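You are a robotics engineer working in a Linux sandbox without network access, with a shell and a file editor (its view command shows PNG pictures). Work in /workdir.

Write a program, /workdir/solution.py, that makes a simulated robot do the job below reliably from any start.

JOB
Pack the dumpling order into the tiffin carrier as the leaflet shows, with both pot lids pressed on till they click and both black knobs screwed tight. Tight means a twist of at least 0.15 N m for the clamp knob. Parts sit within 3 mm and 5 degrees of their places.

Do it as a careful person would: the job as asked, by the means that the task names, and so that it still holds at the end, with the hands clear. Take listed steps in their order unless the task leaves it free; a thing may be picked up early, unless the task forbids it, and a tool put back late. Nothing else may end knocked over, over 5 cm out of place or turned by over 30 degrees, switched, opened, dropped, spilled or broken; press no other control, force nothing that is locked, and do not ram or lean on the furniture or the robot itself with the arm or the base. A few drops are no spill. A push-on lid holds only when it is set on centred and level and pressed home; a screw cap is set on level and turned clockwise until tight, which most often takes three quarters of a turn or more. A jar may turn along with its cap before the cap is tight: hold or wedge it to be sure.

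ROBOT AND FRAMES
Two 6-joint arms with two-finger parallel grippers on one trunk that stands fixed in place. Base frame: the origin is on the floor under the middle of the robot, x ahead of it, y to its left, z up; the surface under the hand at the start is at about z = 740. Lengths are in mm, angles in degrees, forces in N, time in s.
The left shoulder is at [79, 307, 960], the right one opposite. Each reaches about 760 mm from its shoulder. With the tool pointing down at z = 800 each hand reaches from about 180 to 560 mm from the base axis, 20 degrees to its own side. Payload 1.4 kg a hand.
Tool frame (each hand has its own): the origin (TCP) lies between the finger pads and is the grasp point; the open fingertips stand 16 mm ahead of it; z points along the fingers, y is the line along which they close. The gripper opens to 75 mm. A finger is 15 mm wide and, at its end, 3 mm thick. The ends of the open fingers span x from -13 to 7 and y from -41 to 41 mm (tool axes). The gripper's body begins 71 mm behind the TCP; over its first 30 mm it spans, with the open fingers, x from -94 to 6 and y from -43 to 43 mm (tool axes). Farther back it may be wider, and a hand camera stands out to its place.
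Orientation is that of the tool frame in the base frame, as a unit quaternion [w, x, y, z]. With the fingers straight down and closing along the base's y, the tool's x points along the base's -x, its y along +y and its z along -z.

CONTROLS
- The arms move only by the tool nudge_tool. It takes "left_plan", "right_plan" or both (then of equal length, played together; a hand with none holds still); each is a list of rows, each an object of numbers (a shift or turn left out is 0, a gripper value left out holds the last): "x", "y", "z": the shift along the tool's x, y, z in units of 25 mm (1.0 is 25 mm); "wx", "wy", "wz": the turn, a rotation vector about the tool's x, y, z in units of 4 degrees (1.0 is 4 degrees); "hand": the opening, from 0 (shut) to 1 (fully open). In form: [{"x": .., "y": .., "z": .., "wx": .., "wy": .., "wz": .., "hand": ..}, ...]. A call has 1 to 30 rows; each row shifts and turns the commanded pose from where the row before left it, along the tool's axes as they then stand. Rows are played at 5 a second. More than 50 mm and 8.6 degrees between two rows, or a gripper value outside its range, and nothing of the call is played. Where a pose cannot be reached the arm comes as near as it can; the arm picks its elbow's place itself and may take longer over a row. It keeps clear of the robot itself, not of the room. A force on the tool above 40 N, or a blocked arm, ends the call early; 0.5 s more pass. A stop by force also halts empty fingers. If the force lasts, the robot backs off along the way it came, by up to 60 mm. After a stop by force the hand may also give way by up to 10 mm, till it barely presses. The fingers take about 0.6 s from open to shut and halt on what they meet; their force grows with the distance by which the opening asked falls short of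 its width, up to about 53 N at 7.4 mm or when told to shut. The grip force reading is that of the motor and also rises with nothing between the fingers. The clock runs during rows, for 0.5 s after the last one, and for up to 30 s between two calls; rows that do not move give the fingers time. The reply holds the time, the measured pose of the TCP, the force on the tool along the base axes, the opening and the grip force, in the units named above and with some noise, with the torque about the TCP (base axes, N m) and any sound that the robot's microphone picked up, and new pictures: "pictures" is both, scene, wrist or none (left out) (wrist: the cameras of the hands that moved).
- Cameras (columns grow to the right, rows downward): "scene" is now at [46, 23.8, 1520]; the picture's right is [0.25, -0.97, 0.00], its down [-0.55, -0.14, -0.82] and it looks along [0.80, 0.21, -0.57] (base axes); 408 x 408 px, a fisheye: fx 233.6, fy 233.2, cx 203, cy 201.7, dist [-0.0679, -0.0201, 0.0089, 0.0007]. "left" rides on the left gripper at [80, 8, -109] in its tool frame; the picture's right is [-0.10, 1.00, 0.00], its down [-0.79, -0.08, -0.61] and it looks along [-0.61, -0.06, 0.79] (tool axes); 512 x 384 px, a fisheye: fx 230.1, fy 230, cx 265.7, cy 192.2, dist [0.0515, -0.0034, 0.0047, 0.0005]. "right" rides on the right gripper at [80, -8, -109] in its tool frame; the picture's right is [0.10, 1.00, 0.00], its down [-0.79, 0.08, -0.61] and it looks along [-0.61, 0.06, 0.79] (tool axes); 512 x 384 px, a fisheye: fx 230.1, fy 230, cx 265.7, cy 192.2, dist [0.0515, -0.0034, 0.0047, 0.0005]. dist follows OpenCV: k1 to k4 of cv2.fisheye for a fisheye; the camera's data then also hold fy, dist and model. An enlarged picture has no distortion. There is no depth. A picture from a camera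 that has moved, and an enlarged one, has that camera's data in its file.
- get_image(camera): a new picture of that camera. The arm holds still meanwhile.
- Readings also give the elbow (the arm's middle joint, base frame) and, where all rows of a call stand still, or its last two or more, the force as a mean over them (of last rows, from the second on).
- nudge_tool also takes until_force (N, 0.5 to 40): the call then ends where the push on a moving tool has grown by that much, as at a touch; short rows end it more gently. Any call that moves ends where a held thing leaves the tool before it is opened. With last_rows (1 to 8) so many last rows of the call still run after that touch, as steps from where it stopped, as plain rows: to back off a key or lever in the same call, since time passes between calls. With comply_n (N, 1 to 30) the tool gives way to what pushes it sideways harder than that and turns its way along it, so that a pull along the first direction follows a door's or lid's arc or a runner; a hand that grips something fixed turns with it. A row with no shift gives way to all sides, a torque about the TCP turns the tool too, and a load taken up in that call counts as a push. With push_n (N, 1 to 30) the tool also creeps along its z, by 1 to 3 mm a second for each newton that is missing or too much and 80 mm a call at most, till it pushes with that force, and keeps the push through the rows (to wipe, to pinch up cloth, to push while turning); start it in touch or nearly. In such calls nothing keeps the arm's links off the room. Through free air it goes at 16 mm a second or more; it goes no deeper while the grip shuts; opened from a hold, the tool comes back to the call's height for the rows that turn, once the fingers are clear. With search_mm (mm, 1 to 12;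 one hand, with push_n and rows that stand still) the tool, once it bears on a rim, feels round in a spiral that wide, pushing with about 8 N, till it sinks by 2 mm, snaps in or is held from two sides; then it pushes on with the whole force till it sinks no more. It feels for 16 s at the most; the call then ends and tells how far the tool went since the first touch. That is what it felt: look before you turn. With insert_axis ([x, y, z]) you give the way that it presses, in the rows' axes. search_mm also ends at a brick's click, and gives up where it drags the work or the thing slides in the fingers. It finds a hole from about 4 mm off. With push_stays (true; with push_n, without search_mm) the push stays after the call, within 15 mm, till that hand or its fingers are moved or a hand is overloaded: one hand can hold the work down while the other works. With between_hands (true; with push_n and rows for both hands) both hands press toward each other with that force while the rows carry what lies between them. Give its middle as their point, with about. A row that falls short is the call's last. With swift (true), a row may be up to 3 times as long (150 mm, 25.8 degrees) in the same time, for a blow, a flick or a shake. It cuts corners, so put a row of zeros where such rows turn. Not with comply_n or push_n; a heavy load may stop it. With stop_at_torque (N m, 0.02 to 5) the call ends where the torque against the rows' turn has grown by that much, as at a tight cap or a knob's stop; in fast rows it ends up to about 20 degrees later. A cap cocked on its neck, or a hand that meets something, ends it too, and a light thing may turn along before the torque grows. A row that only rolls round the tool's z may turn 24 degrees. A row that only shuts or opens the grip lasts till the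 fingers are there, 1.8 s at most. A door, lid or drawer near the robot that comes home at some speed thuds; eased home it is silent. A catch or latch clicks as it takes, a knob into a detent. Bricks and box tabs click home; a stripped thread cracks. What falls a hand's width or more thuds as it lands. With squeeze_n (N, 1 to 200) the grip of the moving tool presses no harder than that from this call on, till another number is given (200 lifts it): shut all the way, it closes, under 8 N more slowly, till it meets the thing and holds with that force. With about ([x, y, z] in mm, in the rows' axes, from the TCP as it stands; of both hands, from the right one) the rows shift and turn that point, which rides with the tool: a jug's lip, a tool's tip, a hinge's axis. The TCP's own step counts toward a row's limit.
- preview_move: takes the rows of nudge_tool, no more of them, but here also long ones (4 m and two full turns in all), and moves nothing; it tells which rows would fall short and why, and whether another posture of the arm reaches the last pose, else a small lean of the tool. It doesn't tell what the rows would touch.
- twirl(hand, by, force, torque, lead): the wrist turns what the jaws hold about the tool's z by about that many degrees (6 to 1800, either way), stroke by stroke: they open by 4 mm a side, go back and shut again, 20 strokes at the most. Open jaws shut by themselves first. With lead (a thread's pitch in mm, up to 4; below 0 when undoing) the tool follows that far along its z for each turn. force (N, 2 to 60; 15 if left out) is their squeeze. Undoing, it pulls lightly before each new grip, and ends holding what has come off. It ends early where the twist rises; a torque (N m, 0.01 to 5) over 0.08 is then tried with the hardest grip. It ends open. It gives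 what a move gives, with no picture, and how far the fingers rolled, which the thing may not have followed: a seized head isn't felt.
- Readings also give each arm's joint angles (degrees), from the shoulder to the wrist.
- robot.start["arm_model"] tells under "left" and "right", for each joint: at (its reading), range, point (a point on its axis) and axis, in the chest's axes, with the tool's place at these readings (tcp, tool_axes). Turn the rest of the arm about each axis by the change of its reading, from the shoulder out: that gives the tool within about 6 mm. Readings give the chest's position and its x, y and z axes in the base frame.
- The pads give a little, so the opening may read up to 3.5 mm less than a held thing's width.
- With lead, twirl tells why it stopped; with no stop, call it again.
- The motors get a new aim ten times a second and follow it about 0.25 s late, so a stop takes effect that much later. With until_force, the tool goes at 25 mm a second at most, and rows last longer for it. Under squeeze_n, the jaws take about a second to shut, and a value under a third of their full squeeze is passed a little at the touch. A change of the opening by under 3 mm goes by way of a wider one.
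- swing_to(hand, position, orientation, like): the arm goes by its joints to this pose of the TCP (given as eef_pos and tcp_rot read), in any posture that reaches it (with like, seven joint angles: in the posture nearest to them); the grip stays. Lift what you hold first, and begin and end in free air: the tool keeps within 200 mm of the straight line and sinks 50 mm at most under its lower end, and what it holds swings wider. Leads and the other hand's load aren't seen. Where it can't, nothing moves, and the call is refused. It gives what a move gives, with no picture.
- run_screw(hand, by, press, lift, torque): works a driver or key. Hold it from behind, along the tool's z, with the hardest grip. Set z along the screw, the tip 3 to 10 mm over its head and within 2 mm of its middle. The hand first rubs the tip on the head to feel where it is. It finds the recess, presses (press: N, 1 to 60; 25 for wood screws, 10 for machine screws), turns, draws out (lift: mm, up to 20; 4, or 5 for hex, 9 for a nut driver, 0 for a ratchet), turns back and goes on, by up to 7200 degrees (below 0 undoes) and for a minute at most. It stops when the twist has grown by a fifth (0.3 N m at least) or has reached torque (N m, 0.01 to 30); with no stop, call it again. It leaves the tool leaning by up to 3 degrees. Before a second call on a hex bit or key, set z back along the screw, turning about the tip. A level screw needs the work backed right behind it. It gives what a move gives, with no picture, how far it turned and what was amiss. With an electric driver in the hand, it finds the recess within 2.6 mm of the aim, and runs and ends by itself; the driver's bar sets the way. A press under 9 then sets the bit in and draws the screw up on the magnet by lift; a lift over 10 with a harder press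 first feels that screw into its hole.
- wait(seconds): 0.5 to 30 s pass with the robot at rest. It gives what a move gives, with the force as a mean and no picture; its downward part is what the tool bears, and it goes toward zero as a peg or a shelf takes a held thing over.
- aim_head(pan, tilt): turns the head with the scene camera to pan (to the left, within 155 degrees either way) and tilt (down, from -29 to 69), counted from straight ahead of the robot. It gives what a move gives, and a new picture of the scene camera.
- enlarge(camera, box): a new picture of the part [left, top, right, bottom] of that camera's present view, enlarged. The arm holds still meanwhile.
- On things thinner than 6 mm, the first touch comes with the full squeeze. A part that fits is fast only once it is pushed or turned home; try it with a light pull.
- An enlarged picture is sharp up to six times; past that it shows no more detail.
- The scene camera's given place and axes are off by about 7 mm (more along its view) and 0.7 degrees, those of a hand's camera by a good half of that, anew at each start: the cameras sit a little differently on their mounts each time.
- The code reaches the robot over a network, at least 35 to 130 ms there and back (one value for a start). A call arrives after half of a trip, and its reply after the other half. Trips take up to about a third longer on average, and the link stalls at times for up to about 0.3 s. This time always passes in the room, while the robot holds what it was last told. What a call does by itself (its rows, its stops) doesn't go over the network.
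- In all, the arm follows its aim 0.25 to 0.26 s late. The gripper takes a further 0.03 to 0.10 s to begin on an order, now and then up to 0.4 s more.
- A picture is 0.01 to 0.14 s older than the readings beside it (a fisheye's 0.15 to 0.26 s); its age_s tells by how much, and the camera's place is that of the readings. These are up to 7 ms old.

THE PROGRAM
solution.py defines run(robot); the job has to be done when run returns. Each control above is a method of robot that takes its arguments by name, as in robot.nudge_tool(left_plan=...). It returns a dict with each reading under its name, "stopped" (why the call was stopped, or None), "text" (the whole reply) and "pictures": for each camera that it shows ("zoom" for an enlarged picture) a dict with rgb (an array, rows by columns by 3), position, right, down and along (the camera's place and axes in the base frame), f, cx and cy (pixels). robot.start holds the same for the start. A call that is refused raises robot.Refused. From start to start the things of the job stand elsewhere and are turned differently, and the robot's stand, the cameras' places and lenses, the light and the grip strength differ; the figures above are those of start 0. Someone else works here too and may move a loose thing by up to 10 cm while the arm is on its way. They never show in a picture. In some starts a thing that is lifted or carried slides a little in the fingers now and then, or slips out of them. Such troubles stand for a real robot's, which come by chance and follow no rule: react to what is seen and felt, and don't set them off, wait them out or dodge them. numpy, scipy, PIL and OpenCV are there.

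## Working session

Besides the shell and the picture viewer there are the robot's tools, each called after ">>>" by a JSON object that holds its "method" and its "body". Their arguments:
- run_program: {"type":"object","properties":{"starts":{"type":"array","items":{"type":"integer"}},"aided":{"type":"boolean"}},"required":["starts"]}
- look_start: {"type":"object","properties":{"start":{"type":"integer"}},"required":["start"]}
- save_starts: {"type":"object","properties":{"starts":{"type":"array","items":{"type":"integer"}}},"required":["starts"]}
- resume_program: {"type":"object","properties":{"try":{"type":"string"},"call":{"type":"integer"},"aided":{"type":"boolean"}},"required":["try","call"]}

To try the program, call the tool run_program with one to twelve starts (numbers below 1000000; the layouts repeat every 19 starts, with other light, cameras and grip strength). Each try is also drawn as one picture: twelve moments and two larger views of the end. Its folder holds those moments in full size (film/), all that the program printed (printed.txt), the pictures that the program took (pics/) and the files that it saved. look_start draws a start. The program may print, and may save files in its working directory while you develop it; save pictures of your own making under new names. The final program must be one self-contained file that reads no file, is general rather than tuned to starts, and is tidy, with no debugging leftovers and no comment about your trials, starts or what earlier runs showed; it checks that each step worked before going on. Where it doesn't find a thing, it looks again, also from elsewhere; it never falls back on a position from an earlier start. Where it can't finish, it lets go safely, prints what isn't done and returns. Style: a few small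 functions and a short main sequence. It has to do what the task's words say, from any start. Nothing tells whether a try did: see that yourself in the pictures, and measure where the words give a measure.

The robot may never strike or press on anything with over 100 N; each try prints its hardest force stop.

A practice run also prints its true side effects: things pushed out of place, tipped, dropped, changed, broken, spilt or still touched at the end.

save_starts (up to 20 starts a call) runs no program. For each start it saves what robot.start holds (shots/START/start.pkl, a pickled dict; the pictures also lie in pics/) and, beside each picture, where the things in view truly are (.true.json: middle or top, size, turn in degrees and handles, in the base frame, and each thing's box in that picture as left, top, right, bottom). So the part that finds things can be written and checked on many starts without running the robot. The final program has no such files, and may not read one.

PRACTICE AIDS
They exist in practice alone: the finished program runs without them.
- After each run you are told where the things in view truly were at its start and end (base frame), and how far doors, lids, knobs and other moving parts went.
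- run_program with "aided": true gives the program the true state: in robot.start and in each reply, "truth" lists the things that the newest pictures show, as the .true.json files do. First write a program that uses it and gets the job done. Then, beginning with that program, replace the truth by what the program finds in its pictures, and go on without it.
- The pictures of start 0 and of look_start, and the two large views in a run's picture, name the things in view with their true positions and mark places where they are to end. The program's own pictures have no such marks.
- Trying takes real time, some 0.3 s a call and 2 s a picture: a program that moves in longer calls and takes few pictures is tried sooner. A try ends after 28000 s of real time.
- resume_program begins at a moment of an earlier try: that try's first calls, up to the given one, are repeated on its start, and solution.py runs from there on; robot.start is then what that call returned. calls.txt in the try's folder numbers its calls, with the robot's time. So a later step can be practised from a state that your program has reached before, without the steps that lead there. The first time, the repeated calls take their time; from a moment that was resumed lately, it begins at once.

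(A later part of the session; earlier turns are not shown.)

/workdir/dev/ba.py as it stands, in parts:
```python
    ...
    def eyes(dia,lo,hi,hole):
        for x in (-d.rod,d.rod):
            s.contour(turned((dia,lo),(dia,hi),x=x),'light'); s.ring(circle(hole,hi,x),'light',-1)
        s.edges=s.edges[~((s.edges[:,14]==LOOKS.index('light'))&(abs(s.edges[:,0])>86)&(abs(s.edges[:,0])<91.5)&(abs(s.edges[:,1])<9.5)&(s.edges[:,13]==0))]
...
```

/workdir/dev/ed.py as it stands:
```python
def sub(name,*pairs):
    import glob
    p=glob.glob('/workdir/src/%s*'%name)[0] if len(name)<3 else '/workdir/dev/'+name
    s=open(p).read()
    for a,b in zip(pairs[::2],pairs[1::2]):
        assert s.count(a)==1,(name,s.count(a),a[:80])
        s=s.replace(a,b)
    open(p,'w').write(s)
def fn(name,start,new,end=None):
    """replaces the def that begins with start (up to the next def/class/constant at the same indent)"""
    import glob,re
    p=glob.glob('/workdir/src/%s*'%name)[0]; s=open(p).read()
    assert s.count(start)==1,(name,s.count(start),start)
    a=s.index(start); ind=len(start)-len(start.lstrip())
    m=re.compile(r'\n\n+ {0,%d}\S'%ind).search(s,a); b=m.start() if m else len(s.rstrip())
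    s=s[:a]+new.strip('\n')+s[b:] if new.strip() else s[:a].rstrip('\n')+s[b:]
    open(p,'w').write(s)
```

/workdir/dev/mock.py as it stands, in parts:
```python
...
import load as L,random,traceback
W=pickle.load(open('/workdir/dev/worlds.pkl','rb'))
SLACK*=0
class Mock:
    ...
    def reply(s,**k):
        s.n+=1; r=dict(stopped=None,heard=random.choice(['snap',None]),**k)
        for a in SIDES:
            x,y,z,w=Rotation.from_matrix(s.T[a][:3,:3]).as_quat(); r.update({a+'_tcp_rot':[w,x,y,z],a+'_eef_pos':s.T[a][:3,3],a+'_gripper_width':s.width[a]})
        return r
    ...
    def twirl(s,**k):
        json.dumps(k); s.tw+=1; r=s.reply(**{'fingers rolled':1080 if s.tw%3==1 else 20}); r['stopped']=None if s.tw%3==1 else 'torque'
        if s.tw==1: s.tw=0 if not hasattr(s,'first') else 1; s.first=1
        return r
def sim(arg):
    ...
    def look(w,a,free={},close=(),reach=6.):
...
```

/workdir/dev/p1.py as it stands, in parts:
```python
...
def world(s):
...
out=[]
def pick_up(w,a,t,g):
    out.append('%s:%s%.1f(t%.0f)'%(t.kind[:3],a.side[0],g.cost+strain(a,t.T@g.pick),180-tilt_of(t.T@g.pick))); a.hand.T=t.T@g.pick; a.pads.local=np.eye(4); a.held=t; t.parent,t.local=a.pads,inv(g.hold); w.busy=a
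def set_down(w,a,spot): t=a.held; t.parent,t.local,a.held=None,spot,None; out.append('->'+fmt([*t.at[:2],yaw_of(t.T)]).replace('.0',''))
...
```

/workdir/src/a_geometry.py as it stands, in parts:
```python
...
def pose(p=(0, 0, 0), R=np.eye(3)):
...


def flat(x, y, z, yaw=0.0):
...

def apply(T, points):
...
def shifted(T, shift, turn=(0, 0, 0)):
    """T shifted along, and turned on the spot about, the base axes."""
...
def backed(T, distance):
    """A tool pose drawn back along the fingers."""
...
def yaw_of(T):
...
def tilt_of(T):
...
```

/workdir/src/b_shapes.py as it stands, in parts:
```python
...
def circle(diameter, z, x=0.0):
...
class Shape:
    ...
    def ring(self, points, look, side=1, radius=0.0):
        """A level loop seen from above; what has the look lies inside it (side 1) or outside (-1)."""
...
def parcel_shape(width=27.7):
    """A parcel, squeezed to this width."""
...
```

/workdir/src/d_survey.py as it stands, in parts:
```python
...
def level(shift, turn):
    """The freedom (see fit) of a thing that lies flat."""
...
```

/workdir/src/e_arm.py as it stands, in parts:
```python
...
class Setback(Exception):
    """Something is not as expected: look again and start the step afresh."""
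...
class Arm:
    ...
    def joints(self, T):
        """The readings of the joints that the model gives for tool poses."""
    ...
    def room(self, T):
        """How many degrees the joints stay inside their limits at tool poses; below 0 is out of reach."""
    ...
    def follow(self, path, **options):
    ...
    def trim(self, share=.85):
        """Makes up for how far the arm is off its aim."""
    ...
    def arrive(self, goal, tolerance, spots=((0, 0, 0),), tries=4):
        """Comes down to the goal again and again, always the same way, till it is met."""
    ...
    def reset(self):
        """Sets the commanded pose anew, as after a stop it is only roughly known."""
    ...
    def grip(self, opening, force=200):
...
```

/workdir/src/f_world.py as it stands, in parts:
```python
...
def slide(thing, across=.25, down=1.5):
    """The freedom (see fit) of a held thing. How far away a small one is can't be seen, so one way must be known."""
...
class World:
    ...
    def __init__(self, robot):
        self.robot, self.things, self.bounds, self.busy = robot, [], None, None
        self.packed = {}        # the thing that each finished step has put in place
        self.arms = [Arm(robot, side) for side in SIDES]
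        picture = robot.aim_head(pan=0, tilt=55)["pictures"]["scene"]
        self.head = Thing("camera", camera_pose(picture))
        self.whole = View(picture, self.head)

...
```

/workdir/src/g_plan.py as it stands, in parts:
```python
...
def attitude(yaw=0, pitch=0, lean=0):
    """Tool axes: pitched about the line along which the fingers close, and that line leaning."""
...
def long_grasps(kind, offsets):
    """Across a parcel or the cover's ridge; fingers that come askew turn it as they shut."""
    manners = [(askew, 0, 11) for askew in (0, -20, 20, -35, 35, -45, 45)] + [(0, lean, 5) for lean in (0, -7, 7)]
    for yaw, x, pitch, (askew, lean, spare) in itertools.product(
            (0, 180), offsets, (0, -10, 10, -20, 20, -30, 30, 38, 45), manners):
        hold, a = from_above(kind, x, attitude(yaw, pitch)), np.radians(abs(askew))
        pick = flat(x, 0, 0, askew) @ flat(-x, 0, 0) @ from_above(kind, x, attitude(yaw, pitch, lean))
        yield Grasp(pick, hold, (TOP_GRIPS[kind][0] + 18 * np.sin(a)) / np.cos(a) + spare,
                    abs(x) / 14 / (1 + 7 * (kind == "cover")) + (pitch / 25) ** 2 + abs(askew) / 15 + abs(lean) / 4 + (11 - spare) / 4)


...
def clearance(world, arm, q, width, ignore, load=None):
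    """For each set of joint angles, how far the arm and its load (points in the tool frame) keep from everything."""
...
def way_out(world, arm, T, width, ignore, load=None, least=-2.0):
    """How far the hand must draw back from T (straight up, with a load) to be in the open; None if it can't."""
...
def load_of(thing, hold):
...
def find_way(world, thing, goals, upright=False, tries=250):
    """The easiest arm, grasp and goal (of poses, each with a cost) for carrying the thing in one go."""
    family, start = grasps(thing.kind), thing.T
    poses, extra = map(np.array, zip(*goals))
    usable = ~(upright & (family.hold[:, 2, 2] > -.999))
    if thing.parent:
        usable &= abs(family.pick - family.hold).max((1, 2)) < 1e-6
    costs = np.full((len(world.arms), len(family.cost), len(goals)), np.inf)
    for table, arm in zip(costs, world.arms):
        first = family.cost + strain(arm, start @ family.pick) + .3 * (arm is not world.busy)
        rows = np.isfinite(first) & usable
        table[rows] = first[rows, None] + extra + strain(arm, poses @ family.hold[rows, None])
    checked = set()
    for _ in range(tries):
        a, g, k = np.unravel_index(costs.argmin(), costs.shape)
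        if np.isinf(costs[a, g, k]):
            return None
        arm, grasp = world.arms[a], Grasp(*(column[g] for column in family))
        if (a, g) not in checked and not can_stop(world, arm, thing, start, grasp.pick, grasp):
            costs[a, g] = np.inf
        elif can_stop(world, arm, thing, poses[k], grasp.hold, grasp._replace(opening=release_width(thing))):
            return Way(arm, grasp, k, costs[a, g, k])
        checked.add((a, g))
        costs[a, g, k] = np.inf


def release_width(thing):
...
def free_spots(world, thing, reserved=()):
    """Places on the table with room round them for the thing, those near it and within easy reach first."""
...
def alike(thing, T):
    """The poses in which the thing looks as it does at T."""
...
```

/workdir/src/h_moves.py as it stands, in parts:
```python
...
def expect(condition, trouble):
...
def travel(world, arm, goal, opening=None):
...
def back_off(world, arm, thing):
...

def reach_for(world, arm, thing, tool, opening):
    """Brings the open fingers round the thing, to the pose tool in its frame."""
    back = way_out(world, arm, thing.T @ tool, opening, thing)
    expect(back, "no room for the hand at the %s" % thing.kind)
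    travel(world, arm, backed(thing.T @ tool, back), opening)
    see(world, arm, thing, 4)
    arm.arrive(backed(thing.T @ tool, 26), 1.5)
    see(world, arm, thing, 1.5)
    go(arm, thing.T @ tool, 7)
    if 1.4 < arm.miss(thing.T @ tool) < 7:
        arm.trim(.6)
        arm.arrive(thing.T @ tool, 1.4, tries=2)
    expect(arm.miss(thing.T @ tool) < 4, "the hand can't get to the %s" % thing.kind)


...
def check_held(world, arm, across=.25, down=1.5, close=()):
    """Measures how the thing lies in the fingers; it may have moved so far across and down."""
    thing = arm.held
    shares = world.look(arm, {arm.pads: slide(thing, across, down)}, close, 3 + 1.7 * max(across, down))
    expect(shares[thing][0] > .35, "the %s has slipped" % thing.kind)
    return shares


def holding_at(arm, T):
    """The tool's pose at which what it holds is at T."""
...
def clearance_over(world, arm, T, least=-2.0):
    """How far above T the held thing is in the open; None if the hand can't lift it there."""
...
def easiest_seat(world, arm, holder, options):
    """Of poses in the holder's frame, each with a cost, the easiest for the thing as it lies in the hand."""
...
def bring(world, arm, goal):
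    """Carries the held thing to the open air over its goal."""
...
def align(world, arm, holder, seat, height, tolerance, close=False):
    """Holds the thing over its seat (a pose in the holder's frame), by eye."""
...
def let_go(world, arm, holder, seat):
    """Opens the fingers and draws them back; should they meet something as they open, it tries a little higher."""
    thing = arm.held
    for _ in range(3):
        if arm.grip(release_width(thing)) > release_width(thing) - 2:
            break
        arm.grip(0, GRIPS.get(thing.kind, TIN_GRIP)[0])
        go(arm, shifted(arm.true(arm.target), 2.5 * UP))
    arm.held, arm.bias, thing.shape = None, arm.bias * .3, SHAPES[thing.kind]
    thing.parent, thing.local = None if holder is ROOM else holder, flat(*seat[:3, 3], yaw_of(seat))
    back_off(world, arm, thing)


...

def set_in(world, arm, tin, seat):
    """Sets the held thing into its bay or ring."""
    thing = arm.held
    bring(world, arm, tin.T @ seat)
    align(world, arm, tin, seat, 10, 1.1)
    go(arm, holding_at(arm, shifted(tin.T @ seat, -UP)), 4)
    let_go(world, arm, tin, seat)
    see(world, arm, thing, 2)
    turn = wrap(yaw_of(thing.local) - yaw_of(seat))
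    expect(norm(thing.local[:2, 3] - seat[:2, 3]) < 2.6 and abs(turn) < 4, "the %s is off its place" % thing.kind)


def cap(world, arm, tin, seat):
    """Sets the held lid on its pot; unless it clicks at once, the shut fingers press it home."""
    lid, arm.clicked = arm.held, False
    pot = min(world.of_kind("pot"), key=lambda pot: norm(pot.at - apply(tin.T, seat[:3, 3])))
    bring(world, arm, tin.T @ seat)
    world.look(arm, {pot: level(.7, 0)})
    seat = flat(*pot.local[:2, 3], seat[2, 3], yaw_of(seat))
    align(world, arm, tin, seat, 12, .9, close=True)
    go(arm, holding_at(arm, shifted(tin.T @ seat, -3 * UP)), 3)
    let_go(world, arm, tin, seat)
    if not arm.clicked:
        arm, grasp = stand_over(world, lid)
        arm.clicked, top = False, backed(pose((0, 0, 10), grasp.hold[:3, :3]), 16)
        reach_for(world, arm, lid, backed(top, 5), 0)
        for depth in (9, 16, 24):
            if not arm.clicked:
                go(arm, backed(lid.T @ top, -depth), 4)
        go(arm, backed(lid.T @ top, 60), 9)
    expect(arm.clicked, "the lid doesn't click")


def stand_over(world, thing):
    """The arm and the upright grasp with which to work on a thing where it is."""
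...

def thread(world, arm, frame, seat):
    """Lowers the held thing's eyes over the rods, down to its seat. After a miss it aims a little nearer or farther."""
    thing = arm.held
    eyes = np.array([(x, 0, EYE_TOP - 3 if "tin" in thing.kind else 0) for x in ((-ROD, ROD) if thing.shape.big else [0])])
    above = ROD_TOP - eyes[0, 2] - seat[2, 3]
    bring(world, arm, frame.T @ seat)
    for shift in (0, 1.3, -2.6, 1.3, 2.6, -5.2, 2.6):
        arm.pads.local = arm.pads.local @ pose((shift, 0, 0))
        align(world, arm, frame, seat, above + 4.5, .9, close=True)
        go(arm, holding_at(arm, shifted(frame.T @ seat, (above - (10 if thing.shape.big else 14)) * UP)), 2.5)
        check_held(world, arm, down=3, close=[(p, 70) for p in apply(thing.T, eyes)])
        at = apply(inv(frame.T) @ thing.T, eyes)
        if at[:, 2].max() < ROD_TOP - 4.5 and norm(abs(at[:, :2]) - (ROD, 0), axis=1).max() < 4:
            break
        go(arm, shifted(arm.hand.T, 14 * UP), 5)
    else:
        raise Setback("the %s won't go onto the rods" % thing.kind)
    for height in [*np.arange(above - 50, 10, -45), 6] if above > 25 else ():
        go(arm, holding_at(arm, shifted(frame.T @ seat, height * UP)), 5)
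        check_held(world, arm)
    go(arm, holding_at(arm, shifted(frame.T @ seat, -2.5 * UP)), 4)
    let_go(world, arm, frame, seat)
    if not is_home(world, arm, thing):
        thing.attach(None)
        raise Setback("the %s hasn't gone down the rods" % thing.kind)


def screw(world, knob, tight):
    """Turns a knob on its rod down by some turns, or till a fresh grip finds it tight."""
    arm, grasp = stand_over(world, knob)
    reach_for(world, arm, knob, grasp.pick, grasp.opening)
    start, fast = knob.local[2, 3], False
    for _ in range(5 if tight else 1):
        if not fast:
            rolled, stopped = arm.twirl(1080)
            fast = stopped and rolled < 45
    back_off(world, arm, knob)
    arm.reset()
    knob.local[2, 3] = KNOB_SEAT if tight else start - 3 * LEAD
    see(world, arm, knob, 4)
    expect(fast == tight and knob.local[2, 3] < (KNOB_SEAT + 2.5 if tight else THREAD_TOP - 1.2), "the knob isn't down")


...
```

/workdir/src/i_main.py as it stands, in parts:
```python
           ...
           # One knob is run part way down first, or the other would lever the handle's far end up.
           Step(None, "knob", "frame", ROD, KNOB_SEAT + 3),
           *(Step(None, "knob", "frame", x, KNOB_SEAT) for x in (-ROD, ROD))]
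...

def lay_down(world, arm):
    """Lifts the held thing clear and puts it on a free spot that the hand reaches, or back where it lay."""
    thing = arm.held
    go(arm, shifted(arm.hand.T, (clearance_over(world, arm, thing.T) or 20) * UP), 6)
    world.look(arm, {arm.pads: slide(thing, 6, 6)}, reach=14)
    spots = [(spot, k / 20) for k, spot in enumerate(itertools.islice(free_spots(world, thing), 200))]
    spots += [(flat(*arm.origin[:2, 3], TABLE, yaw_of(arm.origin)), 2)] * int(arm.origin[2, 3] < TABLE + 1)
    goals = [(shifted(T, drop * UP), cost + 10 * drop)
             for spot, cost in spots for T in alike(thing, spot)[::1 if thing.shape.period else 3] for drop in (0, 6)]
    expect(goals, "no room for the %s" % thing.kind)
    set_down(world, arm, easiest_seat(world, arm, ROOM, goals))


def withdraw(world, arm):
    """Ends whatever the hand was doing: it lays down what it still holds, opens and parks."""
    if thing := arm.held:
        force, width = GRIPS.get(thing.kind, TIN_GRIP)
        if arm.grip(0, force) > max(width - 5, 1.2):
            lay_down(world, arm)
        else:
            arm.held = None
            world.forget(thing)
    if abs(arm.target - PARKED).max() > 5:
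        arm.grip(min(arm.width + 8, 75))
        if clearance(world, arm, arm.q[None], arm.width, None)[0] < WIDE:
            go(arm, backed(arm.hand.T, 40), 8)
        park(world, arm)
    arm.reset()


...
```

```bash
cd /workdir && grep -n "^== step\|^-- \|Setback\|let go" runs/026_start0/log.txt | cut -c1-170 | head -120
```

```text
6:-- pick parcel [450.4 -70.1 740.0 91.2] left cost 0.6 tilt 20 [3.8 -0.0 24.9]
15:    let go [48] hand [420.2 192.9 764.4] F [-0.6, -0.1, -0.8] M [0.0, 0.02, -0.02] w 21.8 [426.1 192.5 740.5] tilt 0.2
17:-- lies parcel [423.0 192.3 740.0 179.8] world [423.0 192.3 740.0 179.8]
18:-- pick parcel [460.2 114.4 740.0 62.5] left cost 0.0 tilt 0 [0.0 0.0 23.5]
26:    let go [64] hand [510.3 144.6 763.6] F [-0.1, 0.3, -0.5] M [-0.02, 0.0, 0.0] w 22.4 [510.6 143.6 740.0] tilt 0.2
28:-- lies parcel [509.9 144.2 740.0 -45.4] world [509.9 144.2 740.0 -45.4]
29:-- pick pot [463.0 22.4 740.0 0.0] left cost 0.0 tilt 0 [0.0 0.0 25.0]
38:    let go [82] hand [520.4 394.7 761.7] F [-0.7, -1.7, 0.4] M [0.01, 0.0, 0.02] w 37.0 [522.2 394.6 738.7] tilt 0.4
41:-- lies pot [521.5 394.7 740.0 0.0] world [521.5 394.7 740.0 0.0]
42:-- pick knob [542.1 -6.5 740.0 0.0] right cost 1.3 tilt 20 [-3.6 -1.0 20.9]
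51:    let go [105] hand [484.8 -241.0 763.1] F [-0.6, 0.2, -0.5] M [0.03, -0.01, 0.02] w 24.8 [487.2 -242.6 740.4] tilt 0.5
53:-- lies knob [487.1 -242.1 740.0 -45.0] world [487.1 -242.1 740.0 -45.0]
54:-- pick knob [498.1 -125.3 740.0 -0.2] right cost 0.0 tilt 0 [0.0 0.0 19.5]
62:    let go [122] hand [449.2 -372.4 758.4] F [0.1, -0.6, 1.0] M [0.02, 0.02, -0.02] w 24.8 [449.4 -371.9 739.7] tilt 0.3
64:-- lies knob [449.9 -371.7 740.0 45.0] world [449.9 -371.7 740.0 45.0]
77:== step 0 blue tin 0 [150] t=275
78:-- near blue tin
79:-- pick red tin [574.5 253.6 740.0 89.4] left cost 0.0 tilt 0 [0.0 41.0 27.0]
88:    let go [166] hand [541.2 63.7 767.8] F [-0.1, -0.3, -1.6] M [0.02, 0.02, -0.02] w 2.6 [569.4 35.8 740.8] tilt 0.3
90:-- lies red tin [569.8 36.5 740.0 45.1] world [569.8 36.5 740.0 45.1]
91:== step 0 blue tin 0 [169] t=319
92:-- near blue tin
93:-- pick blue tin [788.7 287.6 740.0 171.2] left cost 3.3 tilt 46 [48.6 41.0 29.6]
101:    let go [185] hand [536.2 274.3 772.6] F [-0.3, 0.0, -0.7] M [-0.05, 0.02, -0.01] w 2.6 [596.1 252.3 745.4] tilt 0.9
103:-- lies blue tin [596.3 250.9 740.0 119.6] world [596.3 250.9 740.0 119.6]
104:== step 0 blue tin 0 [188] t=363
105:-- pick blue tin [596.3 250.9 740.0 119.6] left cost 0.4 tilt 10 [-1.6 41.0 27.1]
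125:    let go [239] hand [374.6 -4.4 774.0] F [0.7, -0.9, -0.6] M [0.15, -0.08, 0.01] w 2.6 [0.3 1.4 8.1] tilt 0.5
127:-- home blue tin True
128:-- lies blue tin [0.0 0.0 7.0 0.0] world [415.5 -0.5 747.0 90.6]
129:== step 1 parcel -49.5 [244] t=427
130:-- pick parcel [466.3 328.2 740.0 19.9] left cost 0.0 tilt 0 [0.0 0.0 23.5]
142:    let go [268] hand [411.8 -47.3 773.9] F [-0.7, -1.1, 2.0] M [0.07, -0.02, -0.01] w 23.4 [-49.5 1.8 4.5] tilt 5.9
144:-- lies parcel [-49.2 1.4 4.0 -91.1] world [414.0 -49.8 751.0 -0.9]
145:== step 2 parcel 49.5 [271] t=479
146:-- pick parcel [423.0 193.7 740.0 -179.9] left cost 0.2 tilt 10 [-1.9 0.0 24.5]
158:    let go [292] hand [416.1 49.9 772.3] F [0.4, 0.6, 1.3] M [0.02, -0.04, 0.02] w 24.1 [48.9 -0.1 4.3] tilt 0.2
160:-- lies parcel [48.7 0.2 4.0 89.7] world [414.8 49.0 751.0 -179.9]
161:== step 3 parcel 0.0 [295] t=524
162:-- pick parcel [472.9 258.6 740.0 163.0] left cost 0.0 tilt 0 [0.0 0.0 23.5]
176:    let go [323] hand [415.9 1.4 773.2] F [-0.4, 0.3, -0.5] M [-0.02, -0.02, -0.01] w 23.8 [-0.2 -0.8 3.6] tilt 0.0
178:-- lies parcel [-0.4 1.0 4.0 89.3] world [414.7 0.9 751.0 179.5]
179:== step 4 yellow tin 0 [326] t=579
180:-- pick yellow tin [575.1 -269.2 740.0 90.8] right cost 0.4 tilt 10 [1.6 41.0 27.1]
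194:    let go [365] hand [373.4 3.4 815.7] F [-0.1, 0.2, 2.3] M [0.03, 0.04, 0.02] w 2.6 [0.6 1.3 44.9] tilt 0.3
196:-- home yellow tin True
197:-- lies yellow tin [0.0 0.0 43.0 0.0] world [414.8 0.2 783.0 90.0]
198:== step 5 parcel -49.5 [370] t=639
199:-- pick parcel [509.3 144.1 740.0 134.4] left cost 0.0 tilt 0 [0.0 0.0 23.5]
211:    let go [394] hand [414.2 -46.3 808.2] F [0.4, -1.2, 2.4] M [0.07, 0.02, 0.03] w 22.8 [-49.3 1.2 5.4] tilt 5.9
213:-- lies parcel [-51.1 -0.1 4.0 88.6] world [413.8 -49.7 787.0 178.4]
214:== step 6 parcel 49.5 [397] t=691
215:-- pick parcel [447.3 407.2 740.0 80.6] left cost 1.4 tilt 30 [-5.5 0.0 24.9]
226:    let go [421] hand [405.5 51.1 809.7] F [0.3, 0.2, -0.4] M [0.0, 0.01, 0.02] w 22.8 [49.3 -0.2 3.8] tilt 5.1
228:-- lies parcel [51.1 -1.7 4.0 -89.8] world [415.5 52.4 787.0 0.5]
229:== step 7 parcel 0.0 [424] t=741
230:-- near parcel
231:-- pick parcel [727.1 139.8 740.0 -2.9] left cost 4.2 tilt 45 [-21.8 0.0 23.8]
239:    let go [440] hand [484.1 168.8 763.5] F [0.0, -0.4, -0.3] M [0.01, 0.03, 0.02] w 22.8 [510.4 168.5 740.6] tilt 0.2
241:-- lies parcel [510.7 167.4 740.0 1.8] world [510.7 167.4 740.0 1.8]
242:== step 7 parcel 0.0 [443] t=780
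243:-- pick parcel [510.7 167.4 740.0 1.8] left cost 0.0 tilt 0 [0.0 0.0 23.5]
256:    let go [465] hand [413.6 3.0 812.3] F [0.4, 0.4, 0.6] M [0.0, 0.03, 0.0] w 22.8 [0.3 -0.0 3.2] tilt 0.2
258:-- lies parcel [0.4 0.9 4.0 -90.1] world [413.5 2.3 787.0 -0.0]
259:== step 8 red tin 0 [468] t=824
260:-- pick red tin [568.2 37.7 740.0 45.4] left cost 0.0 tilt 0 [0.0 41.0 27.0]
276:    let go [511] hand [376.8 2.8 844.8] F [0.4, -1.0, 0.5] M [-0.01, 0.11, -0.03] w 2.6 [0.5 -0.9 78.7] tilt 0.2
278:-- home red tin True
279:-- lies red tin [0.0 0.0 79.0 0.0] world [415.5 -0.0 819.0 90.2]
280:== step 9 dish 0 [516] t=885
281:-- pick dish [428.7 -451.0 740.0 0.1] right cost 0.0 tilt 0 [0.0 0.0 25.0]
291:    let go [538] hand [417.3 -2.8 848.6] F [0.4, 0.1, -0.1] M [-0.03, 0.0, -0.03] w 33.7 [-1.8 -0.2 3.7] tilt 0.2
293:-- lies dish [-0.6 -0.2 4.0 45.0] world [415.7 -0.3 823.0 135.3]
294:== step 10 pot -55.0 [541] t=931
295:-- pick pot [466.0 -181.8 740.0 0.5] right cost 0.0 tilt 0 [0.0 0.0 25.0]
305:    let go [557] hand [415.0 -59.7 845.5] F [0.7, 0.0, 0.1] M [-0.01, 0.0, 0.02] w 36.6 [-54.6 0.5 1.6] tilt 0.2
307:-- lies pot [-54.9 1.1 4.0 -0.0] world [414.3 -55.9 823.0 89.5]
308:== step 11 pot 55.0 [560] t=967
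309:-- pick pot [521.3 393.5 740.0 -0.0] left cost 0.0 tilt 0 [0.0 0.0 25.0]
322:    let go [586] hand [414.9 58.2 843.5] F [0.6, 0.3, 2.7] M [0.02, -0.04, 0.03] w 37.0 [54.6 1.0 3.4] tilt 0.2
324:-- lies pot [55.6 1.1 4.0 -180.0] world [414.4 55.4 823.0 -89.8]
325:== step 12 lid -55.0 [589] t=1018
326:-- pick lid [401.3 -265.7 740.0 0.3] right cost 0.0 tilt 0 [0.0 0.0 18.0]
339:    let go [617] hand [415.9 -55.1 854.5] F [1.1, 0.6, 3.0] M [-0.01, 0.04, -0.04] w 43.9 [-55.1 0.2 19.1] tilt 0.4
340:-- lies lid [-54.9 0.9 20.0 0.0] world [414.9 -55.3 839.0 89.8]
341:== step 13 lid 55.0 [619] t=1066
342:-- pick lid [467.8 -308.9 740.0 -0.0] right cost 0.0 tilt 0 [0.0 0.0 18.0]
356:    let go [651] hand [413.6 56.1 855.0] F [-1.2, -0.7, 1.2] M [0.01, 0.05, -0.01] w 43.9 [56.0 1.7 19.6] tilt 0.1
361:-- lies lid [55.6 2.6 20.0 -120.0] world [413.4 56.2 839.0 -29.7]
362:== step 14 cover 0 [663] t=1139
363:-- pick cover [779.5 -336.3 740.0 13.1] right cost 5.1 tilt 45 [-62.8 0.0 20.8]
377:    let go [702] hand [417.1 -69.8 879.7] F [-1.6, 0.0, 1.9] M [-0.17, 0.1, 0.13] w 23.1 [-0.2 -0.3 116.7] tilt 0.5
379:-- home cover True
380:-- lies cover [0.0 0.0 115.0 0.0] world [416.5 0.4 855.0 89.9]
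381:== step 15 handle 0 [707] t=1201
382:-- pick handle [713.9 -60.9 740.0 91.5] right cost 1.5 tilt 56 [0.0 3.3 36.9]
415:    let go [813] hand [414.1 4.1 908.5] F [-1.5, -1.4, 2.0] M [0.13, 0.03, 0.14] w 14.2 [-1.8 -0.1 132.0] tilt 0.6
417:-- home handle True
418:-- lies handle [0.0 0.0 129.0 0.0] world [416.6 0.3 869.0 89.9]
419:== step 16 knob -96.0 [818] t=1316
420:-- pick knob [487.3 -242.1 740.0 -45.0] right cost 0.0 tilt 0 [0.0 0.0 19.5]
432:    let go [846] hand [418.7 -99.3 905.8] F [-0.6, 0.3, 5.7] M [0.0, 0.1, 0.01] w 24.4 [-97.3 -0.6 145.8] tilt 0.8
435:-- home knob False
436:Setback [851] the knob hasn't gone down the rods ['pack', 'thread']
438:== step 16 knob -96.0 [866] t=1375
439:-- pick knob [451.2 -369.4 740.0 45.0] right cost 0.0 tilt 0 [0.0 0.0 19.5]
452:    let go [894] hand [418.6 -96.7 897.4] F [0.2, -0.3, -0.2] M [-0.01, 0.01, 0.02] w 24.8 [-96.0 0.9 138.9] tilt 0.5
454:-- home knob True
455:-- lies knob [-96.0 0.0 138.5 30.0] world [418.6 -96.0 878.5 119.7]
456:== step 17 knob 96.0 [899] t=1419
457:-- pick knob [466.5 -142.1 740.0 -0.0] right cost 2.0 tilt 30 [-4.8 -2.7 20.9]
468:    let go [920] hand [415.7 92.1 902.1] F [-0.5, -2.0, 1.4] M [0.11, 0.03, -0.02] w 24.1 [96.5 -0.4 138.2] tilt 0.4
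470:-- home knob True
471:-- lies knob [96.0 0.0 138.5 -75.0] world [419.4 96.1 878.5 14.7]
472:== step 18 knob 96.0 [925] t=1456
479:== step 19 knob -96.0 [937] t=1544
492:Setback [956] the knob isn't down ['tighten', 'screw']
494:== step 19 knob -96.0 [971] t=1778
503:== step 20 knob 96.0 [982] t=1849
```

```bash
cd /workdir/dev && cat > /tmp/e2.py <<'EOF'
import sys; sys.path.insert(0,'/workdir/dev')
from ed import *
# C
sub('g','''    usable = ~(upright & (family.hold[:, 2, 2] > -.999))
''','''    exact = poses[0, 2, 3] > TABLE + 1 and not thing.shape.big      # a steep hand can't see well how it holds these
    usable = tilt_of(family.hold) > 180 - (1 if upright else 90 if not exact else 22 if thing.kind == "parcel" else 31)
''',
'''                    abs(x) / 14 / (1 + 7 * (kind == "cover")) + (pitch / 25) ** 2 + abs(askew) / 15 + abs(lean) / 4 + (11 - spare) / 4)''',
'''                    abs(x) / (112 if kind == "cover" else 14) + (pitch / 25) ** 2 + max(pitch, 0) / 50
                    + abs(askew) / 15 + abs(lean) / 4 + (11 - spare) / 4)''')
# B, E
sub('h','''def reach_for(world, arm, thing, tool, opening):
    """Brings the open fingers round the thing, to the pose tool in its frame."""''','''def reach_for(world, arm, thing, tool, opening, doubt=4.0):
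    """Brings the open fingers round the thing, to the pose tool in its frame; the thing may be off by doubt."""''',
'''    see(world, arm, thing, 4)
    arm.arrive(backed(thing.T @ tool, 26), 1.5)
    see(world, arm, thing, 1.5)''','''    see(world, arm, thing, doubt)
    arm.arrive(backed(thing.T @ tool, 26), 1.5)
    see(world, arm, thing, .4 * doubt)''')
fn('h','def pick_up(','''
def is_gripped(arm, thing):
    return arm.width > max(GRIPS.get(thing.kind, TIN_GRIP)[1] - 5, 1.2)


def take_hold(arm, thing, pick, hold):
    """Shuts the fingers on the thing, which from then on rides with them (see Grasp)."""
    tool, (force, width) = thing.T @ pick, GRIPS.get(thing.kind, TIN_GRIP)
    arm.grip(0, force)
    expect(is_gripped(arm, thing) and arm.width < width + 4, "the fingers missed the %s" % thing.kind)
    plumb = pose(R=rot(0, np.degrees(np.arctan2(-hold[2, 0], -hold[2, 2])), 0))
    arm.pads.local = pose(apply(inv(arm.hand.T), tool[:3, 3]) * (1, 0, 1)) @ plumb
    arm.held, arm.origin = thing, (tool, thing.at[2])
    thing.parent, thing.local = arm.pads, inv(hold @ plumb)
    if thing.kind == "parcel":
        thing.shape = parcel_shape(arm.width + .5)


def pick_up(world, arm, thing, grasp):
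    use(world, arm)
    reach_for(world, arm, thing, grasp.pick, grasp.opening)
    tool = thing.T @ grasp.pick
    up = way_out(world, arm, tool, grasp.opening, thing, load_of(thing, grasp.hold)) or 40
    take_hold(arm, thing, grasp.pick, grasp.hold)
    go(arm, shifted(tool, up * UP), 10)
    arm.trim()
    check_held(world, arm, 3, .8)
''')
sub('h','''    thing = arm.held
    shares = world.look(arm, {arm.pads: slide(thing, across, down)}, close, 3 + 1.7 * max(across, down))
    expect(shares[thing][0] > .35, "the %s has slipped" % thing.kind)
''','''    thing = arm.held
    expect(is_gripped(arm, thing), "the %s has slipped out" % thing.kind)
    shares = world.look(arm, {arm.pads: slide(thing, across, down)}, close, 3 + 1.7 * max(across, down))
    share, seen = shares[thing]
    expect(share > .35 or seen < 8, "the %s has shifted in the fingers" % thing.kind)
''')
# D
fn('h','def set_in(','''
def look_down(world, arm, thing):
    """Measures from straight above where a thing lies in its tin."""
    poses = np.array([pose(thing.at, attitude(yaw, pitch)) @ pose((-55, 0, -back))
                      for yaw in range(0, 360, 15) for pitch in (0, -10, -20) for back in (70, 90)])
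    q = arm.joints(poses)
    costs = np.maximum(10 - arm.room(poses), 0) + norm(q - arm.q, axis=1) / 20
    clear = (k for k in costs.argsort() if arm.room(poses[k]) > 0 and clearance(world, arm, q[[k]], arm.width, None) > WIDE)
    travel(world, arm, next((poses[k] for k in clear), arm.hand.T))
    freedom = level(2.5, 3 * bool(thing.shape.period))
    share, seen = world.look(arm, {thing: freedom}, [(thing.at + 15 * UP, 120)])[thing]
    expect(share > .25 and seen > 8, "the %s is not in its place" % thing.kind)


def set_in(world, arm, tin, seat):
    """Sets the held thing into its bay or ring. While it is seen off its place, it is gripped again and moved over."""
    thing, place = arm.held, flat(*seat[:3, 3], yaw_of(seat))
    bring(world, arm, tin.T @ seat)
    align(world, arm, tin, seat, 10, 1.1)
    for tries_left in (3, 2, 1, 0):
        go(arm, holding_at(arm, shifted(tin.T @ seat, -UP)), 4)
        tool, seat = inv(tin.T) @ arm.hand.T, place
        let_go(world, arm, tin, place)
        look_down(world, arm, thing)
        error = gap(place, thing.local)
        off = max(norm(error[:2]), .6 * abs(error[5]))
        if off < 1.7 or off > 6 or not tries_left:
            return expect(off < 4, "the %s is off its place" % thing.kind)
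        hold = inv(thing.local) @ tool
        reach_for(world, arm, thing, hold, release_width(thing) + 3, doubt=0)
        take_hold(arm, thing, hold, hold)
        arm.arrive(holding_at(arm, shifted(tin.T @ place, 3 * UP)), .7)
''')
sub('h','world.look(arm, {pot: level(.7, 0)})','world.look(arm, {pot: level(.4, 0)})')
# G
sub('h','''def thread(world, arm, frame, seat):''','''def feel_down(arm, tool):
    """Goes down to the pose; where something holds the hand up, it feels round in a small circle."""
    go(arm, tool, 2.5)
    high = arm.hand.at[2] - tool[2, 3]
    if high > 5:
        arm.follow([arm.aim(shifted(tool, rot(0, 0, angle) @ (3, 0, high - 4))) for angle in range(0, 391, 30)])
        go(arm, tool, 2.5)


def thread(world, arm, frame, seat):''',
'''    above = ROD_TOP - eyes[0, 2] - seat[2, 3]
''','''    above, depth = ROD_TOP - eyes[0, 2] - seat[2, 3], 10 if thing.shape.big else 15
''',
'''        go(arm, holding_at(arm, shifted(frame.T @ seat, (above - (10 if thing.shape.big else 14)) * UP)), 2.5)
''','''        feel_down(arm, holding_at(arm, shifted(frame.T @ seat, (above - depth) * UP)))
''','at[:, 2].max() < ROD_TOP - 4.5 and','at[:, 2].max() < ROD_TOP - depth + 5.5 and')
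# H
fn('h','def screw(','''
def turn_knob(world, knob):
    """Gives a knob on its rod a round of turns with a fresh grip. Returns whether it was tight from the first."""
    knob.local[2, 3] = max(THREAD_TOP - world.turns[knob] * LEAD, KNOB_SEAT)
    arm, grasp = stand_over(world, knob)
    reach_for(world, arm, knob, backed(grasp.pick, 2.5), grasp.opening, doubt=1.5)
    start = arm.hand.at[2]
    rolled, tight = arm.twirl(600)
    world.turns[knob] += rolled / 360
    strayed = abs(arm.hand.at[2] - start) > 4
    back_off(world, arm, knob)
    arm.reset()
    return tight and rolled < 45 and not strayed


def screw(world, knob, tight):
    """Turns a knob down its rod: most of the way, or till it is tight."""
    for _ in range(6):
        if not tight and world.turns[knob] > 3 or turn_knob(world, knob):
            return expect(world.turns[knob] > 2.5, "the knob binds before it is down")
    raise Setback("the knob doesn't come tight")
''')
sub('f','''        self.packed = {}        # the thing that each finished step has put in place
''','''        self.packed = {}                        # the thing that each finished step has put in place
        self.turns = collections.Counter()      # how far each knob has been screwed
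''')
sub('i','ROD, KNOB_SEAT + 3)','ROD, KNOB_SEAT + 1)')
# F
fn('i','def lay_down(','''
def lay_down(world, arm):
    """Lifts the held thing clear and puts it on a free spot that the hand reaches, or back where it was taken."""
    thing, (tool, floor) = arm.held, arm.origin
    go(arm, shifted(arm.hand.T, (clearance_over(world, arm, thing.T) or 20) * UP), 6)
    world.look(arm, {arm.pads: slide(thing, 6, 6)}, reach=14)
    back = tool @ inv(arm.hand.T) @ thing.T
    goals = [(shifted(back, (floor - apply(back, thing.shape.corners)[:, 2].min()) * UP), 2 + tilt_of(back) + floor - TABLE)]
    for k, spot in enumerate(itertools.islice(free_spots(world, thing), 200)):
        goals += [(T, k / 20) for T in alike(thing, spot)[::1 if thing.shape.period else 3]]
    set_down(world, arm, easiest_seat(world, arm, ROOM, goals))
''')
sub('i','''        force, width = GRIPS.get(thing.kind, TIN_GRIP)
        if arm.grip(0, force) > max(width - 5, 1.2):''','''        arm.grip(0, GRIPS.get(thing.kind, TIN_GRIP)[0])
        if is_gripped(arm, thing):''')
sub('mock.py',"""json.dumps(k); s.tw+=1; r=s.reply(**{'fingers rolled':1080 if s.tw%3==1 else 20}); r['stopped']=None if s.tw%3==1 else 'torque'
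        if s.tw==1: s.tw=0 if not hasattr(s,'first') else 1; s.first=1
""","""json.dumps(k); key=s.T[k['hand']][1,3]>0; s.kn=getattr(s,'kn',{}); left=s.kn.get(key,1620); d=min(left,k['by']); s.kn[key]=left-d
        r=s.reply(**{'fingers rolled':d}); r['stopped']=None if d==k['by'] else 'torque'
""")
EOF
python3 /tmp/e2.py; cat p1.py; export OMP_NUM_THREADS=1 OPENBLAS_NUM_THREADS=1; nproc; time python3 mock.py 0 0 6 13 16
```

```text
from load import *
import maps
W=pickle.load(open('/workdir/dev/worlds.pkl','rb'))
class Fake:
    class Refused(Exception): pass
    def __init__(s,k): s.start=pickle.load(open(f'/workdir/shots/{k}/start.pkl','rb'))
    def aim_head(s,**k): return s.start
def world(s):
    w=World(Fake(s)); w.things=[Thing(k,T) for k,T in W[s][0]]; w.bounds=tuple(W[s][1:3]); w.ground=ndimage.maximum_filter(W[s][3],25); w.busy=None; w.leeway=CELL*ndimage.distance_transform_edt(W[s][3]==TABLE)-6
    for a in w.arms: a.target=PARKED
    return w
import load as L
out=[]
def pick_up(w,a,t,g):
    out.append('%s:%s%.1f(t%.0f)'%(t.kind[:3],a.side[0],g.cost+strain(a,t.T@g.pick),180-tilt_of(t.T@g.pick))); a.hand.T=t.T@g.pick; a.pads.local=np.eye(4); a.held=t; t.parent,t.local=a.pads,inv(g.hold); w.busy=a
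def set_down(w,a,spot): t=a.held; t.parent,t.local,a.held=None,spot,None; out.append('->'+fmt([*t.at[:2],yaw_of(t.T)]).replace('.0',''))
def place(w,a,h,seat): t=a.held; t.parent,t.local,a.held=h,flat(*seat[:3,3],yaw_of(seat)),None
def rake(w,t,a,tool,stroke): out.append('**rake %s %s %s t%.0f room %.0f off %s stroke %s'%(t.kind,fmt([*t.at[:2],yaw_of(t.T)]),a.side[0],180-tilt_of(tool),a.room(tool),fmt(apply(inv(t.T)@tool,(0,0,16))),fmt(stroke))); t.T=shifted(t.T,stroke)
def draw_frame(w,f,path):
    for a in w.arms: rod_grasp(w,a,f,path)
    f.T=path[-1]; out.append('\n   ')
bn=L.bring_near
def bring_near(w,t,g): out.append('**near'); bn(w,t,g)
L.pick_up,L.set_down,L.rake,L.draw_frame,L.bring_near=pick_up,set_down,rake,draw_frame,bring_near
L.LEAFLET[:]=[s._replace(place=place) if s.place else s for s in LEAFLET]
L.screw=lambda w,k,t:out.append('screw '+stand_over(w,k)[0].side[0]); L.park=lambda w,a:0; Arm.reset=lambda a:0; L.take_stock=lambda w:0; L.print=lambda *a:out.append('!!'+' '.join(map(str,a)))
def sim(s):
    w=world(s); t0=time.time(); out[:]=[f's{s}']; work(w)
    print(*out,len(open_steps(w)),'%.0fs'%(time.time()-t0),flush=True)
if __name__=='__main__':
    multiprocessing.Pool(2).map(sim,[int(s) for s in sys.argv[1:]] or range(19),1)
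1
s0 calls 649 rows 3519 open 0 51s []
s6 calls 645 rows 3583 open 0 57s []
s13 calls 634 rows 3567 open 0 30s []
s16 calls 665 rows 3523 open 0 36s []
real	1m33.155s
user	2m51.224s
sys	0m1.629s
```

```bash
cd /workdir/dev && export OMP_NUM_THREADS=1 OPENBLAS_NUM_THREADS=1; time python3 p1.py > p1.out 2>&1; grep -c . p1.out; grep -o "!![^:]*:[^:]*" p1.out | cut -c1-100; grep -A1 "^s" p1.out | grep -v "^--" | awk '{n=gsub(/->/,"->"); m=gsub(/\*\*rake/,"R"); if ($1 ~ /^s[0-9]/) printf "%s clear %d ", $1, n; else print "relay",n,"rake",m,$(NF-1),$NF}'
```

```text
38
s1 clear 6 relay 1 rake 0 0 9s
s2 clear 5 relay 0 rake 0 0 7s
s0 clear 5 relay 3 rake 0 0 22s
s3 clear 6 relay 0 rake 0 0 6s
s4 clear 6 relay 0 rake 0 0 9s
s5 clear 5 relay 2 rake 0 0 42s
s6 clear 5 relay 1 rake 1 0 36s
s7 clear 6 relay 0 rake 0 0 11s
s8 clear 4 relay 0 rake 0 0 10s
s9 clear 6 relay 1 rake 0 0 13s
s10 clear 6 relay 1 rake 0 0 14s
s11 clear 6 relay 1 rake 1 0 17s
s13 clear 5 relay 0 rake 1 0 13s
s12 clear 5 relay 1 rake 0 0 29s
s14 clear 5 relay 0 rake 0 0 8s
s15 clear 5 relay 2 rake 0 0 21s
s16 clear 6 relay 2 rake 1 0 18s
s17 clear 2 relay 0 rake 0 0 8s
s18 clear 5 relay 1 rake 1 0 14s
real	2m39.773s
user	4m59.508s
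sys	0m3.539s
```

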